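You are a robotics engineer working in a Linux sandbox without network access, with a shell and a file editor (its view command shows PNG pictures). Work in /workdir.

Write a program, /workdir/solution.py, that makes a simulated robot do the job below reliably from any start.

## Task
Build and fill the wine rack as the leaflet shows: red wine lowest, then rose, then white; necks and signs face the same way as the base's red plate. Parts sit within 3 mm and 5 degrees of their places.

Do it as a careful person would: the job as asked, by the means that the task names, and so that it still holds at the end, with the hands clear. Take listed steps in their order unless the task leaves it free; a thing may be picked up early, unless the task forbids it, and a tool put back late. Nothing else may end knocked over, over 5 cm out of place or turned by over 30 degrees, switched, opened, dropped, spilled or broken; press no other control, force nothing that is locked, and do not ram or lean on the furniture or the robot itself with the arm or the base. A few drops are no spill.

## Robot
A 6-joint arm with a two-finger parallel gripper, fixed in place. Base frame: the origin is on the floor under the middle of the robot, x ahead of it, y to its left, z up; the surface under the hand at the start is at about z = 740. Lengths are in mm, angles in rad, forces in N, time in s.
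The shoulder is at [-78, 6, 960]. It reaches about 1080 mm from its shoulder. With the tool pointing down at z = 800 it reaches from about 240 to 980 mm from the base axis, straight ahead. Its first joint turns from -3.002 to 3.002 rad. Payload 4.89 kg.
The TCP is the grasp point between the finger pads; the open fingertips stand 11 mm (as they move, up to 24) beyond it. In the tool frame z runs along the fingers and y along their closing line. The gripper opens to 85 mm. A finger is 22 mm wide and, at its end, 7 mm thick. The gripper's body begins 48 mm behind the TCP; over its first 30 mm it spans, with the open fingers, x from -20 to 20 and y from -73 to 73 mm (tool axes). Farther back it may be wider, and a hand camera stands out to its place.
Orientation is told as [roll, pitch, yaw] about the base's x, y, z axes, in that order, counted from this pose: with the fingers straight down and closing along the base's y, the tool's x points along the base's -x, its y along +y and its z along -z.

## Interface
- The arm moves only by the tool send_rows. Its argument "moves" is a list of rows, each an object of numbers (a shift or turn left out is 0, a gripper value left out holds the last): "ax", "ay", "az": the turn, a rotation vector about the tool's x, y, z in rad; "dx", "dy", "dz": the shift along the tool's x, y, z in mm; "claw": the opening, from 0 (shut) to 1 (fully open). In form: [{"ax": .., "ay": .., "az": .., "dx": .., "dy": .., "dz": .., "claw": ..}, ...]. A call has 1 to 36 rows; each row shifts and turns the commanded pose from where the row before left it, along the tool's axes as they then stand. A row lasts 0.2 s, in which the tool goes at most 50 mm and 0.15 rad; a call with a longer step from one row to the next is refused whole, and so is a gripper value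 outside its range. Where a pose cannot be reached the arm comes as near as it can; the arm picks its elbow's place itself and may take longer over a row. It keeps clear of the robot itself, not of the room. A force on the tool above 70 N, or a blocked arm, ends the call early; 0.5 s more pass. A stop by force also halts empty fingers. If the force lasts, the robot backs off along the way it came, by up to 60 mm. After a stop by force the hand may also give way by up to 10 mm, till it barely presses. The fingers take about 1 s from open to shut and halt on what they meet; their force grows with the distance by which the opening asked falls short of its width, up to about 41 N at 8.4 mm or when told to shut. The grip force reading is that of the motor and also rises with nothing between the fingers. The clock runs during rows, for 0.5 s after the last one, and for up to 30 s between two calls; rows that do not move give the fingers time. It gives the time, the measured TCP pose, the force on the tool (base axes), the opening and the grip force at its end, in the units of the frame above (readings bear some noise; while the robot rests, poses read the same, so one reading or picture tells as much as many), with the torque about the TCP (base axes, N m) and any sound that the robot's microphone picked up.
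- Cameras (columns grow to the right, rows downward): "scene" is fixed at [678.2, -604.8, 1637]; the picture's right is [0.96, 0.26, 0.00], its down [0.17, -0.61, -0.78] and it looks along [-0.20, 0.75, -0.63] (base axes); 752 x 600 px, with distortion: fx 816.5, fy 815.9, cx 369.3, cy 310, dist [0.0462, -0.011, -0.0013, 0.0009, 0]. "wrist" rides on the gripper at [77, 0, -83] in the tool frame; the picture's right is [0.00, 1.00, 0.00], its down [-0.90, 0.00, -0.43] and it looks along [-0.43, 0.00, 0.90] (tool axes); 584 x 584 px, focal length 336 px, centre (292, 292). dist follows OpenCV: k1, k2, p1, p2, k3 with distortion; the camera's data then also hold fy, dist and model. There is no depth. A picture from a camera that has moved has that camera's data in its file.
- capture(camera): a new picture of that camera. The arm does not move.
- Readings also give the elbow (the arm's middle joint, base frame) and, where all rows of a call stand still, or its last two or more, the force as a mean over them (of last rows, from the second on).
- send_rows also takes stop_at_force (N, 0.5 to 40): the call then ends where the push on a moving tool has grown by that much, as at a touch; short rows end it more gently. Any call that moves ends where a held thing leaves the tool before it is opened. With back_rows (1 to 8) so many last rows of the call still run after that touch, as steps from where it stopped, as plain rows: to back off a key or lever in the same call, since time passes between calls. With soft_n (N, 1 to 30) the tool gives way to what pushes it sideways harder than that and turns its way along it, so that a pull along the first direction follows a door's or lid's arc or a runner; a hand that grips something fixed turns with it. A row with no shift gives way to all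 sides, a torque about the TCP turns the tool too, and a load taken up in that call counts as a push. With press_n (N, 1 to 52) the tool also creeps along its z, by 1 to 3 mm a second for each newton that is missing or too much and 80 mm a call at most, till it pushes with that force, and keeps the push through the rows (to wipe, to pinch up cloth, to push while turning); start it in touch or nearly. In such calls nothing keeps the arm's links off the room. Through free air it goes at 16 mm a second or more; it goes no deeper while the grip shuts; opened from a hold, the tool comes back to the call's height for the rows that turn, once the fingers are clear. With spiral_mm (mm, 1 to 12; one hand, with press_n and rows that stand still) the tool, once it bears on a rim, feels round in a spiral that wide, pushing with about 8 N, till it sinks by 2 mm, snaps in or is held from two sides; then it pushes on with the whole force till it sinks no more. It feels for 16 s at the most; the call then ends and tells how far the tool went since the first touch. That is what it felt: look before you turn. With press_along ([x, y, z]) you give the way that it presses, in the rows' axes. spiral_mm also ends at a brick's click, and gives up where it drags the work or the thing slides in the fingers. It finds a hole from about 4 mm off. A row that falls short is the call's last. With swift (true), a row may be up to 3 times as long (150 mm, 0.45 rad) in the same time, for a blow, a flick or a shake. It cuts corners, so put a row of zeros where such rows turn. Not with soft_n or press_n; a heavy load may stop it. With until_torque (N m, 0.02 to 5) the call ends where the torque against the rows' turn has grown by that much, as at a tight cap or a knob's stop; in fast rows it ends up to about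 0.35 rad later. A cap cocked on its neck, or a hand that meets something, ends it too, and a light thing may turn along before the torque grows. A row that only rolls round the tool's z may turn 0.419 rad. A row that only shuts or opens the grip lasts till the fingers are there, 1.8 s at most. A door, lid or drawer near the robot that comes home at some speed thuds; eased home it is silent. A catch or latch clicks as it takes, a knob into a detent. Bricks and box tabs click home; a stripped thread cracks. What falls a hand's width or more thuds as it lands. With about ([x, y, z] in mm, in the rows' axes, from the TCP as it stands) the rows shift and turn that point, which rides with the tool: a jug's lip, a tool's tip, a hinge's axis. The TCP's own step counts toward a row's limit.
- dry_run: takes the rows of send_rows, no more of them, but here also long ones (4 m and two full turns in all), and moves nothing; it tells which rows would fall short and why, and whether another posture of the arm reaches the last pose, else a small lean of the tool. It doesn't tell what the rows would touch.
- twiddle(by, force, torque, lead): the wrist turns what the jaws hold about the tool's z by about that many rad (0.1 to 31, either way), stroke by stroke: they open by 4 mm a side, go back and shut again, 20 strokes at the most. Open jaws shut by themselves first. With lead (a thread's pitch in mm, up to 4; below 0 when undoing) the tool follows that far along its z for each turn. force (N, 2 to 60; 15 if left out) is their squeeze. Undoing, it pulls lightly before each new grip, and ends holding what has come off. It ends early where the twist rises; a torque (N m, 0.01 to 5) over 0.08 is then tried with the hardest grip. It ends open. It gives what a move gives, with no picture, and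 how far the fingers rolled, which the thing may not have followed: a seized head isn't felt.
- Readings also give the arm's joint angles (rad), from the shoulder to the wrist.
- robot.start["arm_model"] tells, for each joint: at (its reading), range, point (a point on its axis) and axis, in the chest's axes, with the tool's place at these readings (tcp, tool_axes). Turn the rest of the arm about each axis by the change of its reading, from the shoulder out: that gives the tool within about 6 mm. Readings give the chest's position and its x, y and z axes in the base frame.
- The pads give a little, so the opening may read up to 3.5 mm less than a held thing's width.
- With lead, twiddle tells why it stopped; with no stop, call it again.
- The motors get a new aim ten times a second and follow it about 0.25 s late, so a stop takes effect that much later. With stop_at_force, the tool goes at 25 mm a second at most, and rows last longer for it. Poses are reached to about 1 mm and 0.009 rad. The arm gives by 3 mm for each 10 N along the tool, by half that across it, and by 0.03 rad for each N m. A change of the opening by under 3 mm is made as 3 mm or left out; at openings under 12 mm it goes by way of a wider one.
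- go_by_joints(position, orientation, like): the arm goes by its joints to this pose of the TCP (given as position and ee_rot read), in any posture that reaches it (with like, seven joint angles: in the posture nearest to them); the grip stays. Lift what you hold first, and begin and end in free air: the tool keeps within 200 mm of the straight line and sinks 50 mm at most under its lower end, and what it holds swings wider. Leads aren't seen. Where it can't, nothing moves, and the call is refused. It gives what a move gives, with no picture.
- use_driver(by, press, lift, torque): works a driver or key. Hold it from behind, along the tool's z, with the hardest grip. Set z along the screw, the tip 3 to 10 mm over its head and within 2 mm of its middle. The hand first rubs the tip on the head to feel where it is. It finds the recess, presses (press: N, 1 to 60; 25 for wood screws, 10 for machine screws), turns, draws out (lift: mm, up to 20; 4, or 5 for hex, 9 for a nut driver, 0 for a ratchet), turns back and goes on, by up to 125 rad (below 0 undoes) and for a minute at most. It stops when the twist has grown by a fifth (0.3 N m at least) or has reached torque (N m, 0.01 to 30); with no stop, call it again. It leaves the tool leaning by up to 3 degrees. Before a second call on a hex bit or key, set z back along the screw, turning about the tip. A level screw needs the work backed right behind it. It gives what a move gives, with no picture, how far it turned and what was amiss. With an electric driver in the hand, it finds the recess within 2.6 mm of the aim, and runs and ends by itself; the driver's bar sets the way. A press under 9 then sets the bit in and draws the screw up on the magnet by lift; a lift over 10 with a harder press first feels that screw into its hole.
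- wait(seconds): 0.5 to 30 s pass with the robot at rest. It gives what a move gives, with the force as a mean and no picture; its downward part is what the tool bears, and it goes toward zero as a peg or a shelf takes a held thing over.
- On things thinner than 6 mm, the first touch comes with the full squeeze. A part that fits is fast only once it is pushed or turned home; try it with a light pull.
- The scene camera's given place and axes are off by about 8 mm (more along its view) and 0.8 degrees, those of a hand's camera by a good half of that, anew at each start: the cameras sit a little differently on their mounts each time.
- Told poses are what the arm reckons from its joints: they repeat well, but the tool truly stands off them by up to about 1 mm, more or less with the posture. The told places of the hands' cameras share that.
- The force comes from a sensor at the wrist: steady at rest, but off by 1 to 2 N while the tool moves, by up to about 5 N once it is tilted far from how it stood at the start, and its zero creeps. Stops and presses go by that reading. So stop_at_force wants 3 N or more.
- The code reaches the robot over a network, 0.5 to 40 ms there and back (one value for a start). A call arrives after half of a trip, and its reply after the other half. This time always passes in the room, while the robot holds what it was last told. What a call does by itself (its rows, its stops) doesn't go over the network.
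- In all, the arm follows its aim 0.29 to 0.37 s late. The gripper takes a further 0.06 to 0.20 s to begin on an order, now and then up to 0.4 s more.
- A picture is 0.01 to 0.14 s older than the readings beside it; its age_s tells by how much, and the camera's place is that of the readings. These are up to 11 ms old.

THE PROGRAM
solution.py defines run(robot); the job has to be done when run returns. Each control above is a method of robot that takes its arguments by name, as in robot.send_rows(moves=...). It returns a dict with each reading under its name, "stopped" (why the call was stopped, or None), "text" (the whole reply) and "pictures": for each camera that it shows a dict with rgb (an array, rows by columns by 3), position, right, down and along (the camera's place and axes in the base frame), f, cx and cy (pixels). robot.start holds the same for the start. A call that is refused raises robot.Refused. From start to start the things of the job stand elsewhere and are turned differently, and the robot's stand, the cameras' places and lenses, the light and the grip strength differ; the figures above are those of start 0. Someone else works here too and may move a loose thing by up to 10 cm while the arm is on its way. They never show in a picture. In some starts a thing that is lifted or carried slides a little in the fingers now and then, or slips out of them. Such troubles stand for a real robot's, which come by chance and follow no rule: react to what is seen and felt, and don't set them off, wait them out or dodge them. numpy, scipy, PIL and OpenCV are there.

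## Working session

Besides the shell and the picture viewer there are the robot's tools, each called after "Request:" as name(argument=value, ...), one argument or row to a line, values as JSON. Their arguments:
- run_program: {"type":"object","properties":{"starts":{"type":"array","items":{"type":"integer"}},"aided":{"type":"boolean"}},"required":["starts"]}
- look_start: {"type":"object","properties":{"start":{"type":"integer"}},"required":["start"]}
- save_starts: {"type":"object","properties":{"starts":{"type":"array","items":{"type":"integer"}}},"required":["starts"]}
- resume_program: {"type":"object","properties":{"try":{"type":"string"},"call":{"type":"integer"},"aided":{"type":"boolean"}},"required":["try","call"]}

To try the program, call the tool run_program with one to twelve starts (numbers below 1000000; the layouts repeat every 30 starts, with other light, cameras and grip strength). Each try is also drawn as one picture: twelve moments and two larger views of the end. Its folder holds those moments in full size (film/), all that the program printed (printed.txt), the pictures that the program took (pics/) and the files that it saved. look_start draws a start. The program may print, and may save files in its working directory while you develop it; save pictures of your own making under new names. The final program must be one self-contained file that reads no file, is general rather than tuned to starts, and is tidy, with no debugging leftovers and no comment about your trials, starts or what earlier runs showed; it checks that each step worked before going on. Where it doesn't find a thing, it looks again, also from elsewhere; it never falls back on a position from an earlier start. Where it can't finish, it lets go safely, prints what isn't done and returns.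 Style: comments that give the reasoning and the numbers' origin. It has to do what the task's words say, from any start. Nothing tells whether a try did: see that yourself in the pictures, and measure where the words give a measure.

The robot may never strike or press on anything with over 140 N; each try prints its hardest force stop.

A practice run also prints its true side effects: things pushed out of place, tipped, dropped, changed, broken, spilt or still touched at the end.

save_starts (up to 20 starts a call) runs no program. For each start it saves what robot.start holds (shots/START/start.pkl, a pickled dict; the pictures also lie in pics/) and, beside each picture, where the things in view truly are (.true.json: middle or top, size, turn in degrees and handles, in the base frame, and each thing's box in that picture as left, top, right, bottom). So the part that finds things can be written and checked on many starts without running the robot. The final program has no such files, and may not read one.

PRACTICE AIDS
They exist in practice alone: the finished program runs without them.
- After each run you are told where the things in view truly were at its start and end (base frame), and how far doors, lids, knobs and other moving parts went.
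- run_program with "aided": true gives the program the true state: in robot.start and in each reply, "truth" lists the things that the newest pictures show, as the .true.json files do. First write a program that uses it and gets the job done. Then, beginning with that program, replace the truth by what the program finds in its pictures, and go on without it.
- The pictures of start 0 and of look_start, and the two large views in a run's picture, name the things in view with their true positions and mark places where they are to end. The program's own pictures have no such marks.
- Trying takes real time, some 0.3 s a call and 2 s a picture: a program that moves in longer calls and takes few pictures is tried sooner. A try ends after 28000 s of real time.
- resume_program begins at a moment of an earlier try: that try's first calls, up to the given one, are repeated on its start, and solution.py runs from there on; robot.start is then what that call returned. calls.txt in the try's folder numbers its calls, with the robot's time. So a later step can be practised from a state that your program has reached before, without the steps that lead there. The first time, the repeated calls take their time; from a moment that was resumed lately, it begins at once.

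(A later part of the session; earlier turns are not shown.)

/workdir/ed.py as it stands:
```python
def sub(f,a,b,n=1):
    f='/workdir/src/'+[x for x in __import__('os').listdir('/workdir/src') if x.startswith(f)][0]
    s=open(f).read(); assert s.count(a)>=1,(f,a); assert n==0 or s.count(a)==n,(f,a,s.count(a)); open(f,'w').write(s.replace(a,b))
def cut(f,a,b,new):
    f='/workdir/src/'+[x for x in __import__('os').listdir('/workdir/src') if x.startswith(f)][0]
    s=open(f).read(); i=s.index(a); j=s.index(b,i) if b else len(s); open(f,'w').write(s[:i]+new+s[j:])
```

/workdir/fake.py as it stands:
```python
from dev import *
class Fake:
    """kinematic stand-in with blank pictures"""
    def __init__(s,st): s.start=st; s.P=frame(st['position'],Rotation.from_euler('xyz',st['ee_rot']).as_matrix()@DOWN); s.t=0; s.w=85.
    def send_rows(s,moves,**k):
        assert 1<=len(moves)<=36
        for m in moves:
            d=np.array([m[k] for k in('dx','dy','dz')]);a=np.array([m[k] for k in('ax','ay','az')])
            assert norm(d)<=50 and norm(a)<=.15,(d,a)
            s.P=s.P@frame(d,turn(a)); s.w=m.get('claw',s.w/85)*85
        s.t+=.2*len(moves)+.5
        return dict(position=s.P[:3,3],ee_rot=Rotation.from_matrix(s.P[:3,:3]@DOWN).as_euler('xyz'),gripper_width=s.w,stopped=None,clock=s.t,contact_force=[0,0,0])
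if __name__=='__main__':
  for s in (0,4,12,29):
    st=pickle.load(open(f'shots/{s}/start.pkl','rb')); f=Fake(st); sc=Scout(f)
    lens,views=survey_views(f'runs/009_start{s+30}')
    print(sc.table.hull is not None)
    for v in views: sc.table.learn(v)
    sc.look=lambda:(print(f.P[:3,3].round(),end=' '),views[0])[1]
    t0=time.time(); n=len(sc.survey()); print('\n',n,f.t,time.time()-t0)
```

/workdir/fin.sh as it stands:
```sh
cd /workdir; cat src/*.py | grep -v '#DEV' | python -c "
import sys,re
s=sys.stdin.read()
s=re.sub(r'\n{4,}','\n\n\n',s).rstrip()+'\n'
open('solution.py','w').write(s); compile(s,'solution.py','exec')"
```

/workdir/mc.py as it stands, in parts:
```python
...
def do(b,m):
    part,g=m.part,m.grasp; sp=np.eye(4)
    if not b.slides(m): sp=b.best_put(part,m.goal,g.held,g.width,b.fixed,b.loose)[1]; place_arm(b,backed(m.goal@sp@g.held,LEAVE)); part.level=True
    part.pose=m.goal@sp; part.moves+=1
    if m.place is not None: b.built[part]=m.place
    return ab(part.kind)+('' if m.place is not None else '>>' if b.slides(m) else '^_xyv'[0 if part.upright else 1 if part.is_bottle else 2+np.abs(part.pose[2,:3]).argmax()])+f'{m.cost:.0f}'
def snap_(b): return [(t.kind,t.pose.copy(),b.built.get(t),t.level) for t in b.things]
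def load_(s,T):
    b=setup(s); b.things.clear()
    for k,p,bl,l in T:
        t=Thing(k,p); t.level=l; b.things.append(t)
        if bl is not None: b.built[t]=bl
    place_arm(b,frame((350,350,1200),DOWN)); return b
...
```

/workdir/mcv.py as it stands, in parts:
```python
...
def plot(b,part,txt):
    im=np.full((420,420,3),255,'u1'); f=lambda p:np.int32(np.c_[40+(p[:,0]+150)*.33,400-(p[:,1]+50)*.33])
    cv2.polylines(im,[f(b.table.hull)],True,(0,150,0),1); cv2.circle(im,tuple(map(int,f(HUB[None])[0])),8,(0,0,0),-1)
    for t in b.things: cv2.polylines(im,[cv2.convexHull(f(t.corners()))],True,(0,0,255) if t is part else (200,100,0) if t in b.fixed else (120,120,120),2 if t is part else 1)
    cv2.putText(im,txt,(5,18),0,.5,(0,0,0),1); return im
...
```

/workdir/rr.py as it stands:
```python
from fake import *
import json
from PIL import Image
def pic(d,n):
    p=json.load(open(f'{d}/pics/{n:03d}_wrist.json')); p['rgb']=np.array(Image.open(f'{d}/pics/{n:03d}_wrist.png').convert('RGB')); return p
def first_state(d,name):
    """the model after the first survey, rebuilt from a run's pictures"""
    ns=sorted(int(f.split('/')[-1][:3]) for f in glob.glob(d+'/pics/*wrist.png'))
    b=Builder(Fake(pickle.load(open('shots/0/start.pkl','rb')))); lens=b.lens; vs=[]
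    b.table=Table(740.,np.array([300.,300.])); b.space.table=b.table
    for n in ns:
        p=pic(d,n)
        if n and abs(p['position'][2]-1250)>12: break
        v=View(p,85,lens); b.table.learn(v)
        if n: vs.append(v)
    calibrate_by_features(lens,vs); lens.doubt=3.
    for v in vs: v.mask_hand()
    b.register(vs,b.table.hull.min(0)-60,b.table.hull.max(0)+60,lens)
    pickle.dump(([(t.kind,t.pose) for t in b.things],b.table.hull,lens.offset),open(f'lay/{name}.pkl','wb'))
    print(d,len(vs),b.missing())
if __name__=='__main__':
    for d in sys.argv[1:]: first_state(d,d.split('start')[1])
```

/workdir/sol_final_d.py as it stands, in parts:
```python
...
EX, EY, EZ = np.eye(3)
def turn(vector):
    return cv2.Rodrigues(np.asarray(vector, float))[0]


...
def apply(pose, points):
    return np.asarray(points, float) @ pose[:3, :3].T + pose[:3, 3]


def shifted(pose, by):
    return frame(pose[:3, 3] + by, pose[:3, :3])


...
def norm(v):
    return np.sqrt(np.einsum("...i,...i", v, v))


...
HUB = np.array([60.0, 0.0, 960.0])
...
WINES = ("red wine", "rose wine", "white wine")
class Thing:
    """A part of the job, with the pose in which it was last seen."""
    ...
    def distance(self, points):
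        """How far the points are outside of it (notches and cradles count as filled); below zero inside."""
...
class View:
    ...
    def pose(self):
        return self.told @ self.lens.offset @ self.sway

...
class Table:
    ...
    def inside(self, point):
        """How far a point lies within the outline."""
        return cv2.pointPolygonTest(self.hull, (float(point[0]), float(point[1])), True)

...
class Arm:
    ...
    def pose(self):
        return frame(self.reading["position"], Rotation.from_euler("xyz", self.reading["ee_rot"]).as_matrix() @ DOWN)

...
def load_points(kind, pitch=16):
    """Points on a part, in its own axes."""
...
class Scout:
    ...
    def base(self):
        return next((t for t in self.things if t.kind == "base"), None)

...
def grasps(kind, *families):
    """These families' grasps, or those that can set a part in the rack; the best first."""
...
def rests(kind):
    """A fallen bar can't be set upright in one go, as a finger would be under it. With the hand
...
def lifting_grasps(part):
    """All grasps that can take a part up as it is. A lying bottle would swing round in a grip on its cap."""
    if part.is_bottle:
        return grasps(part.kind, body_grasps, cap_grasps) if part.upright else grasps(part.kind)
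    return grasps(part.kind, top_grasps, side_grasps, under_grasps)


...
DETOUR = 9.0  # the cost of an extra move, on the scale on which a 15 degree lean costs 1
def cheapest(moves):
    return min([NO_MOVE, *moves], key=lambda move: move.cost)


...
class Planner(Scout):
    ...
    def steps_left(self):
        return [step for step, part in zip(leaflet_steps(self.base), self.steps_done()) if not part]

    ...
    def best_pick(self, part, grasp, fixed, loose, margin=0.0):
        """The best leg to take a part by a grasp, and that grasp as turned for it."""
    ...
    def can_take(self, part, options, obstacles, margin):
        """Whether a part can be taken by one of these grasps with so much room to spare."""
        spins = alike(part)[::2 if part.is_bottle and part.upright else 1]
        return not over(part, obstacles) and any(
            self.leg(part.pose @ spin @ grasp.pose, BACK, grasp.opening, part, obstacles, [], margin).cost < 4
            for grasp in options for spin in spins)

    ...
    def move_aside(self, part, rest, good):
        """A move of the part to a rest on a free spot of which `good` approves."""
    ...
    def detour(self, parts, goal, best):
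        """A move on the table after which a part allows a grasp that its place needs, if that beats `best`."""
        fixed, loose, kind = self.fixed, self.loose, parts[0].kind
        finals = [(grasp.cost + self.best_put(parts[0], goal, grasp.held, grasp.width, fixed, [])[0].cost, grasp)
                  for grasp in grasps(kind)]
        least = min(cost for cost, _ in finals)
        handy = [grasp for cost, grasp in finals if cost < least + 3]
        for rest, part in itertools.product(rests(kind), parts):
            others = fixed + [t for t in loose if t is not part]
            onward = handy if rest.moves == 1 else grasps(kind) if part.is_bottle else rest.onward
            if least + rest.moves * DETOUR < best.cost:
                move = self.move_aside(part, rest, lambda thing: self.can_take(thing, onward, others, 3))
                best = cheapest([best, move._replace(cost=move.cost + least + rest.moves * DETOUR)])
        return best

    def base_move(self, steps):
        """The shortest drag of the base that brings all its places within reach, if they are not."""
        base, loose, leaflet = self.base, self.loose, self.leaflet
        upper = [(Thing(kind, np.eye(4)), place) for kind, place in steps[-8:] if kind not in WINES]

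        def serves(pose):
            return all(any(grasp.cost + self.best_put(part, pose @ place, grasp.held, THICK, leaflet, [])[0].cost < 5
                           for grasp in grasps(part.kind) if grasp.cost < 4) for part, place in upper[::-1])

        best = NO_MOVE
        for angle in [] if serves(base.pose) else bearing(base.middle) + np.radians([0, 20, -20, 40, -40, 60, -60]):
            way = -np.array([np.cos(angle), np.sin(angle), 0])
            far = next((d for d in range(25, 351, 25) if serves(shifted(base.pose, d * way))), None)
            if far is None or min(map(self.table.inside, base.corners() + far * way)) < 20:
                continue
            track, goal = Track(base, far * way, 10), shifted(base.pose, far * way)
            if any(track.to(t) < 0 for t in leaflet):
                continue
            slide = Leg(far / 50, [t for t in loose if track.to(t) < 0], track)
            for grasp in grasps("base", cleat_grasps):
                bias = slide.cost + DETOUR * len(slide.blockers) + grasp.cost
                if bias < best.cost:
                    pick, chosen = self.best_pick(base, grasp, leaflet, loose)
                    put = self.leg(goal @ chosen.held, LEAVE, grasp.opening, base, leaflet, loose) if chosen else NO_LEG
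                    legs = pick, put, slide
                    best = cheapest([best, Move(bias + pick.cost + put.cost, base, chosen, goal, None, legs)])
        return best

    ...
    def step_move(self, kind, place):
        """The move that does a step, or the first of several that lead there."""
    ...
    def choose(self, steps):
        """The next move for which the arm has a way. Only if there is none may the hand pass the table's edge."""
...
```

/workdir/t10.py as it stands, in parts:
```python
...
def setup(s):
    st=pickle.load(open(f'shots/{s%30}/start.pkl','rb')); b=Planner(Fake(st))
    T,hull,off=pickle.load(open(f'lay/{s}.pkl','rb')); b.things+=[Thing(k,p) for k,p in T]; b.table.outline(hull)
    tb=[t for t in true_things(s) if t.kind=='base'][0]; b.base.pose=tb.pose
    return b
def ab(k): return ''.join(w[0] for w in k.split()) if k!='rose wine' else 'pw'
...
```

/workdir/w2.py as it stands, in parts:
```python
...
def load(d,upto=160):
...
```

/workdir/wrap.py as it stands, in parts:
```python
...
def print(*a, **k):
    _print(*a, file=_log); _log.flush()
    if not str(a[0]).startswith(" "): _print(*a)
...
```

View /workdir/v/a.png

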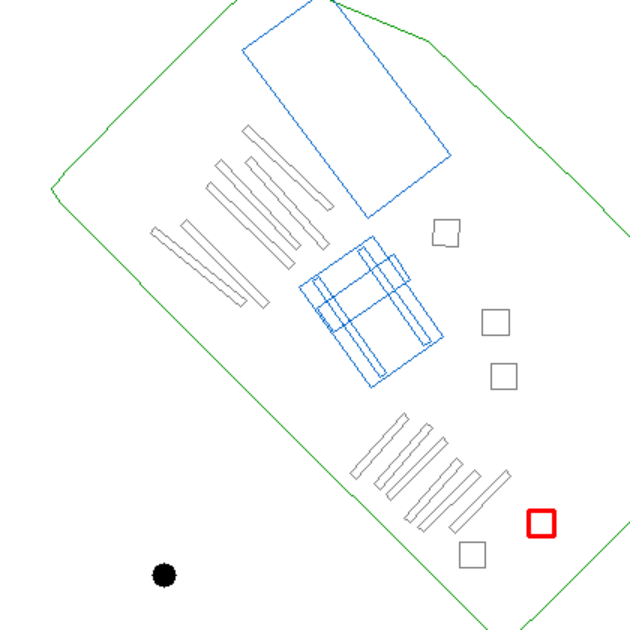

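```bash
cd /workdir && python - <<'E'
from ed import *
cut('85','''        for rest, part in itertools.product(rests(kind), parts):
            others = fixed''','    def base_move(','''        ways = [(rest, rest.moves, handy if rest.moves == 1 else rest.onward) for rest in rests(kind)]
        if kind in WINES:  # standing elsewhere, it may allow such a grasp, or at least one that lays it down
            lying, standing = rests(kind)
            ways = [(lying, 1, handy), (standing, 1, handy), (standing, 2, grasps(kind))]
        for (rest, moves, onward), part in itertools.product(ways, parts):
            others = fixed + [t for t in loose if t is not part]
            # If the onward grasps are free already, another spot helps only by luck: a last resort, and not for ever.
            idle = self.can_take(part, onward, others, 3)
            ahead = least + DETOUR * (moves + 4 * idle)
            if ahead < best.cost and not (idle and part.moves > 2):
                move = self.move_aside(part, rest, lambda thing: self.can_take(thing, onward, others, 3)
                                       and (not idle or norm(thing.middle - part.middle) > 60))
                best = cheapest([best, move._replace(cost=move.cost + ahead)])
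        return best

''')
E
export OMP_NUM_THREADS=1 OPENBLAS_NUM_THREADS=1; python t10.py 356; ls -d runs/02[6-9]* runs/03[0-9]* | sed 's/runs\///; s/_start/:/' | tr '\n' ' '; df -h /workdir | tail -1
```

```text
356 678 or2 dr3 rw5 [ww2] [rw_12] rw3 sb2 sb2 or3 dr4 pw6 [pw_14] pw2 sb5 sb2 or2 dr2 ww5!1 [ww11] ww4 sb5 sb2 bs2 rs3 26s/4
026:212 027:215 028:240 028:245 028:250 028:253 028:254 028:255 028:257 028:260 028:263 028:264 028:265 028:266 029:270 029:271 029:272 029:273 029:274 029:275 029:276 029:277 029:278 029:279 029:280 029:281 030:274 030:282 030:283 030:286 030:288 030:289 030:291 030:292 030:297 030:298 030:299 030:304 031:314 031:315 031:316 031:317 031:318 031:319 031:320 031:321 031:322 031:323 031:324 031:325 032:326 032:327 032:328 032:329 032:330 032:331 032:332 032:333 032:334 032:335 032:336 032:337 033:319 033:333 033:334 035:1004 035:18 035:319 035:333 036:338 036:339 036:340 036:341 036:342 036:343 036:344 036:345 036:346 036:347 036:348 036:349 037:345 038:345 039:350 039:351 039:352 039:353 039:354 039:355 039:356 039:357 039:358 039:359 039:360 039:361 /dev/vda        252G   12G   70G  14% /
```

```bash
cd /workdir; export OMP_NUM_THREADS=1 OPENBLAS_NUM_THREADS=1; D=($(ls -d runs/028* runs/029* runs/030* runs/031* runs/032* runs/036* runs/039* | grep -v "029_start274\|start356")); echo ${#D[@]}; (for d in ${D[@]:0:41}; do python rr.py $d 2>&1 | grep -v '^   ' | tail -1; done > r1.txt) & (for d in ${D[@]:41}; do python rr.py $d 2>&1 | grep -v '^   ' | tail -1; done > r2.txt); wait; cat r1.txt r2.txt | grep -v '{}$'; cat r1.txt r2.txt | wc -l
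```

```text
82
Still running in the background as job /tmp/bash_jobs.1000/234b58b91d83 (pid 9783).
```

```bash
cd /workdir && cat > mc3.py <<'E'
from mc import *
def whole(s,seed):
    r=np.random.default_rng(s*10+seed); b=load_(s,snap_(setup(s))); t0=time.time(); out=[]; tries=0
    when=set(r.integers(0,20,3)) if seed else set()
    while b.steps_left():
        st=b.steps_left()
        if not any(t.kind==st[0][0] for t in b.loose): t=Thing(st[0][0],b.base.pose@st[0][1]); b.things.append(t); b.built[t]=st[0][1]; out.append('-'); continue
        m=b.choose(st)
        if m.cost==np.inf or tries>12:
            out.append('FAIL'+ab(st[0][0])); pickle.dump((s,snap_(b)),open(f'lay/fail{s}_{seed}.pkl','wb')); break
        if len(b.built) in when and m.part is not b.base and m.part not in b.built:   # someone moves it
            when.discard(len(b.built)); pts=load_points(m.part.kind,8)
            for _ in range(40):
                P=shifted(m.part.pose,turn(EZ*r.uniform(0,7))@EX*r.uniform(40,100)); q=apply(P,pts)
                if min(t.distance(q).min() for t in b.things if t is not m.part)>8 and min(map(b.table.inside,q[::10]))>25: m.part.pose=P; out.append('*'); break
            continue
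        n=len(b.built); o=do(b,m); tries=0 if len(b.built)>n else tries+1
        if m.place is None: out.append(f'{n}:{o}'+('L' if b.table.leeway else ''))
    print(s,seed,' '.join(out),f'{time.time()-t0:.0f}s',flush=True)
if __name__=='__main__':
    for s in map(int,sys.argv[2:]): whole(s,int(sys.argv[1]))
E
cat r1.txt r2.txt | wc -l
```

```text
66
```

```bash
cd /workdir && cat r1.txt r2.txt | grep -v '{}$' | cut -c1-150; export OMP_NUM_THREADS=1 OPENBLAS_NUM_THREADS=1; S=($(cat r1.txt r2.txt | grep '{}$' | sed 's/.*start//; s/ .*//') 356); echo ${S[@]} > states.txt; echo ${#S[@]}; H=$((${#S[@]}/2)); (python mc3.py 0 ${S[@]:0:$H}; python mc3.py 1 ${S[@]:0:$H}) > m1.txt 2>&1 & (python mc3.py 0 ${S[@]:$H}; python mc3.py 1 ${S[@]:$H}) > m2.txt 2>&1; wait; cat m1.txt m2.txt | wc -l
```

```text
83
Still running in the background as job /tmp/bash_jobs.1000/0652d76b5a3a (pid 10204).
```

```bash
cd /workdir && cat m1.txt m2.txt | wc -l; grep -h "FAIL\|Error" m1.txt m2.txt; echo; cat m1.txt m2.txt | awk '{n=0; for(i=3;i<NF;i++) if($i!="*") n++; h[n]++} END{for(k in h) print k,h[k]}' | sort -n | tr '\n' ';'; echo; cat m1.txt m2.txt | awk 'NF>8' | cut -c1-170 | head -20; grep -hc "L " m1.txt m2.txt
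```

```text
166
336 1 * * 9:rs>>3 FAILpw 17s

0 77;1 17;2 34;3 16;4 13;5 1;6 2;7 4;8 1;9 1;
277 0 3:rw_12 9:pw^20 9:pw_12 13:bs^12 14:rs^3 15:ww_12 63s
274 0 2:rw_13 3:sb^2 3:sb^2 3:rw_12 12:rs^0 12:bs^10 12:dr^7 15:ww_13 101s
304 0 2:rw_14 2:sb^2 3:rw_13 12:rs^0 12:bs^9 12:dr^10 15:ww_13 104s
253 1 3:rw^11 9:pw^11 * * 16:rs^3 * 64s
266 1 3:rw_14 * 9:pw_13 * 15:ww_13 * 27s
277 1 * 3:rw_12 9:pw^20 9:pw_12 13:bs^12 * 14:rs^2 15:ww_12 79s
279 1 2:rw_14 3:ww^2 * 14:ww_12 * * 27s
274 1 2:rw_13 3:sb^2 3:sb^2 3:rw_12 * * 9:pw_13 12:rs^0 12:bs^10 12:dr^7 15:ww_13 * 114s
282 1 * 3:rw_14 9:pw_13 * 15:ww_12 * 27s
283 1 * 3:rw^11 * 9:pw^11 * 15:ww^12 16:rs^3 51s
304 1 2:rw_14 2:sb^2 3:rw_13 * 12:rs^0 12:bs^9 12:dr^6 * 15:ww_13 * 102s
314 1 * 2:rw_14 8:pw_13 * * 14:ww_12 30s
316 1 * * 12:dr^10 * 16:sb>>5 17:rs^10 17:bs^12 84s
334 0 2:rw_13 3:sb^3 3:rw_13 12:rs^0 12:bs^9 12:dr^6 15:ww_13 100s
323 1 * 2:rw^12 3:rw^13 * * 13:bs^2 42s
326 1 * 3:rw_14 9:pw_19 * 15:ww_12 * 24s
334 1 * * 2:rw_12 3:sb^3 3:rw_13 * 12:rs^0 12:bs^9 12:dr^6 15:ww_13 116s
337 1 3:rw_12 9:pw^20 9:pw_12 * 13:bs^12 * * 72s
339 1 2:rw_12 3:ww^2 * 8:pw_12 * 14:ww_12 37s
342 1 3:rw_13 * * 9:pw_13 * 14:bs^3 15:ww_12 32s
0
0
```

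```bash
cd /workdir && cat > qf.py <<'E'
from mc import *
from mcv import plot
s,T=pickle.load(open(sys.argv[1],'rb')); b=load_(s,T)
kind,place=b.steps_left()[0]; goal=b.base.pose@place; part=[t for t in b.loose if t.kind==kind][0]; print(part.middle,norm((part.middle-HUB)[:2]),b.table.inside(part.middle))
for lw in (0,70):
  b.table.leeway=lw
  for g in lifting_grasps(part):
    pi=b.best_pick(part,g,b.fixed,b.loose)[0]
    if pi.cost<np.inf: print(lw,round(g.cost,1),g.opening,g.held[2,:3].round(2),'pick',round(pi.cost,1),[t.kind for t in pi.blockers])
b.table.leeway=0
m=b.step_move(kind,place); print(m.cost,m.part and m.part.kind,[[t.kind for t in l.blockers] for l in m.legs])
cv2.imwrite('v/a.png',cv2.resize(plot(b,part,''),None,fx=1.5,fy=1.5))
E
sed -i 's/(p\[:,0\]+150)\*.33,400-(p\[:,1\]+50)\*.33/(p[:,0]+150)*.28,370-(p[:,1]+50)*.28/' mcv.py; python qf.py lay/fail336_1.pkl
```

```text
[1021.46  544.21  834.  ] 1104.7938435483875 184.72487421581152
inf None []
```

View /workdir/v/a.png

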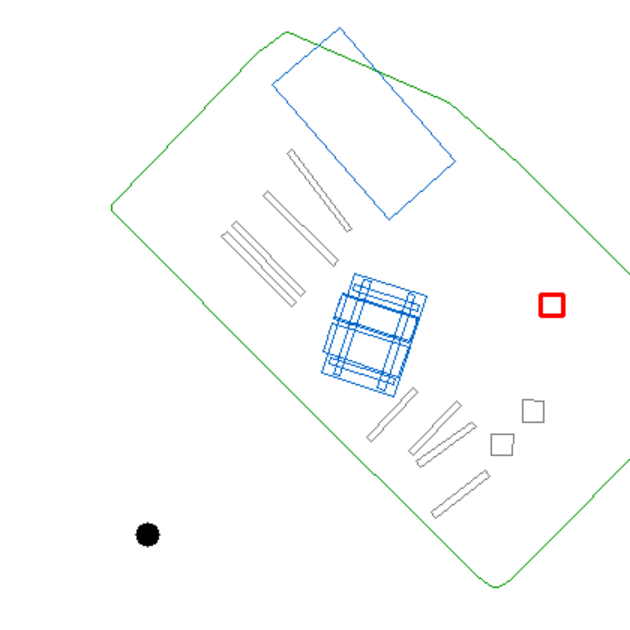

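```bash
cd /workdir && sh fin.sh && cp solution.py sol_final_e.py && rm -rf src_v9 && cp -r src src_v9 && md5sum solution.py; grep -c "DEV\|pickle\|open(" solution.py; awk 'length>120' solution.py | wc -l; grep -n "def detour" -A22 solution.py | cut -d- -f2-
```

```text
53e9274d2364431ac22d05d291627e44  solution.py
0
0
2147:    def detour(self, parts, goal, best):
        """A move on the table after which a part allows a grasp that its place needs, if that beats `best`."""
        fixed, loose, kind = self.fixed, self.loose, parts[0].kind
        finals = [(grasp.cost + self.best_put(parts[0], goal, grasp.held, grasp.width, fixed, [])[0].cost, grasp)
                  for grasp in grasps(kind)]
        least = min(cost for cost, _ in finals)
        handy = [grasp for cost, grasp in finals if cost < least + 3]
        ways = [(rest, rest.moves, handy if rest.moves == 1 else rest.onward) for rest in rests(kind)]
        if kind in WINES:  # standing elsewhere, it may allow such a grasp, or at least one that lays it down
            lying, standing = rests(kind)
            ways = [(lying, 1, handy), (standing, 1, handy), (standing, 2, grasps(kind))]
        for (rest, moves, onward), part in itertools.product(ways, parts):
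            others = fixed + [t for t in loose if t is not part]
            # If the onward grasps are free already, another spot helps only by luck: a last resort, and not for ever.
            idle = self.can_take(part, onward, others, 3)
            ahead = least + DETOUR * (moves + 4 * idle)
            if ahead < best.cost and not (idle and part.moves > 2):
                move = self.move_aside(part, rest, lambda thing: self.can_take(thing, onward, others, 3)
                                       and (not idle or norm(thing.middle - part.middle) > 60))
                best = cheapest([best, move._replace(cost=move.cost + ahead)])
        return best

    def base_move(self, steps):
```

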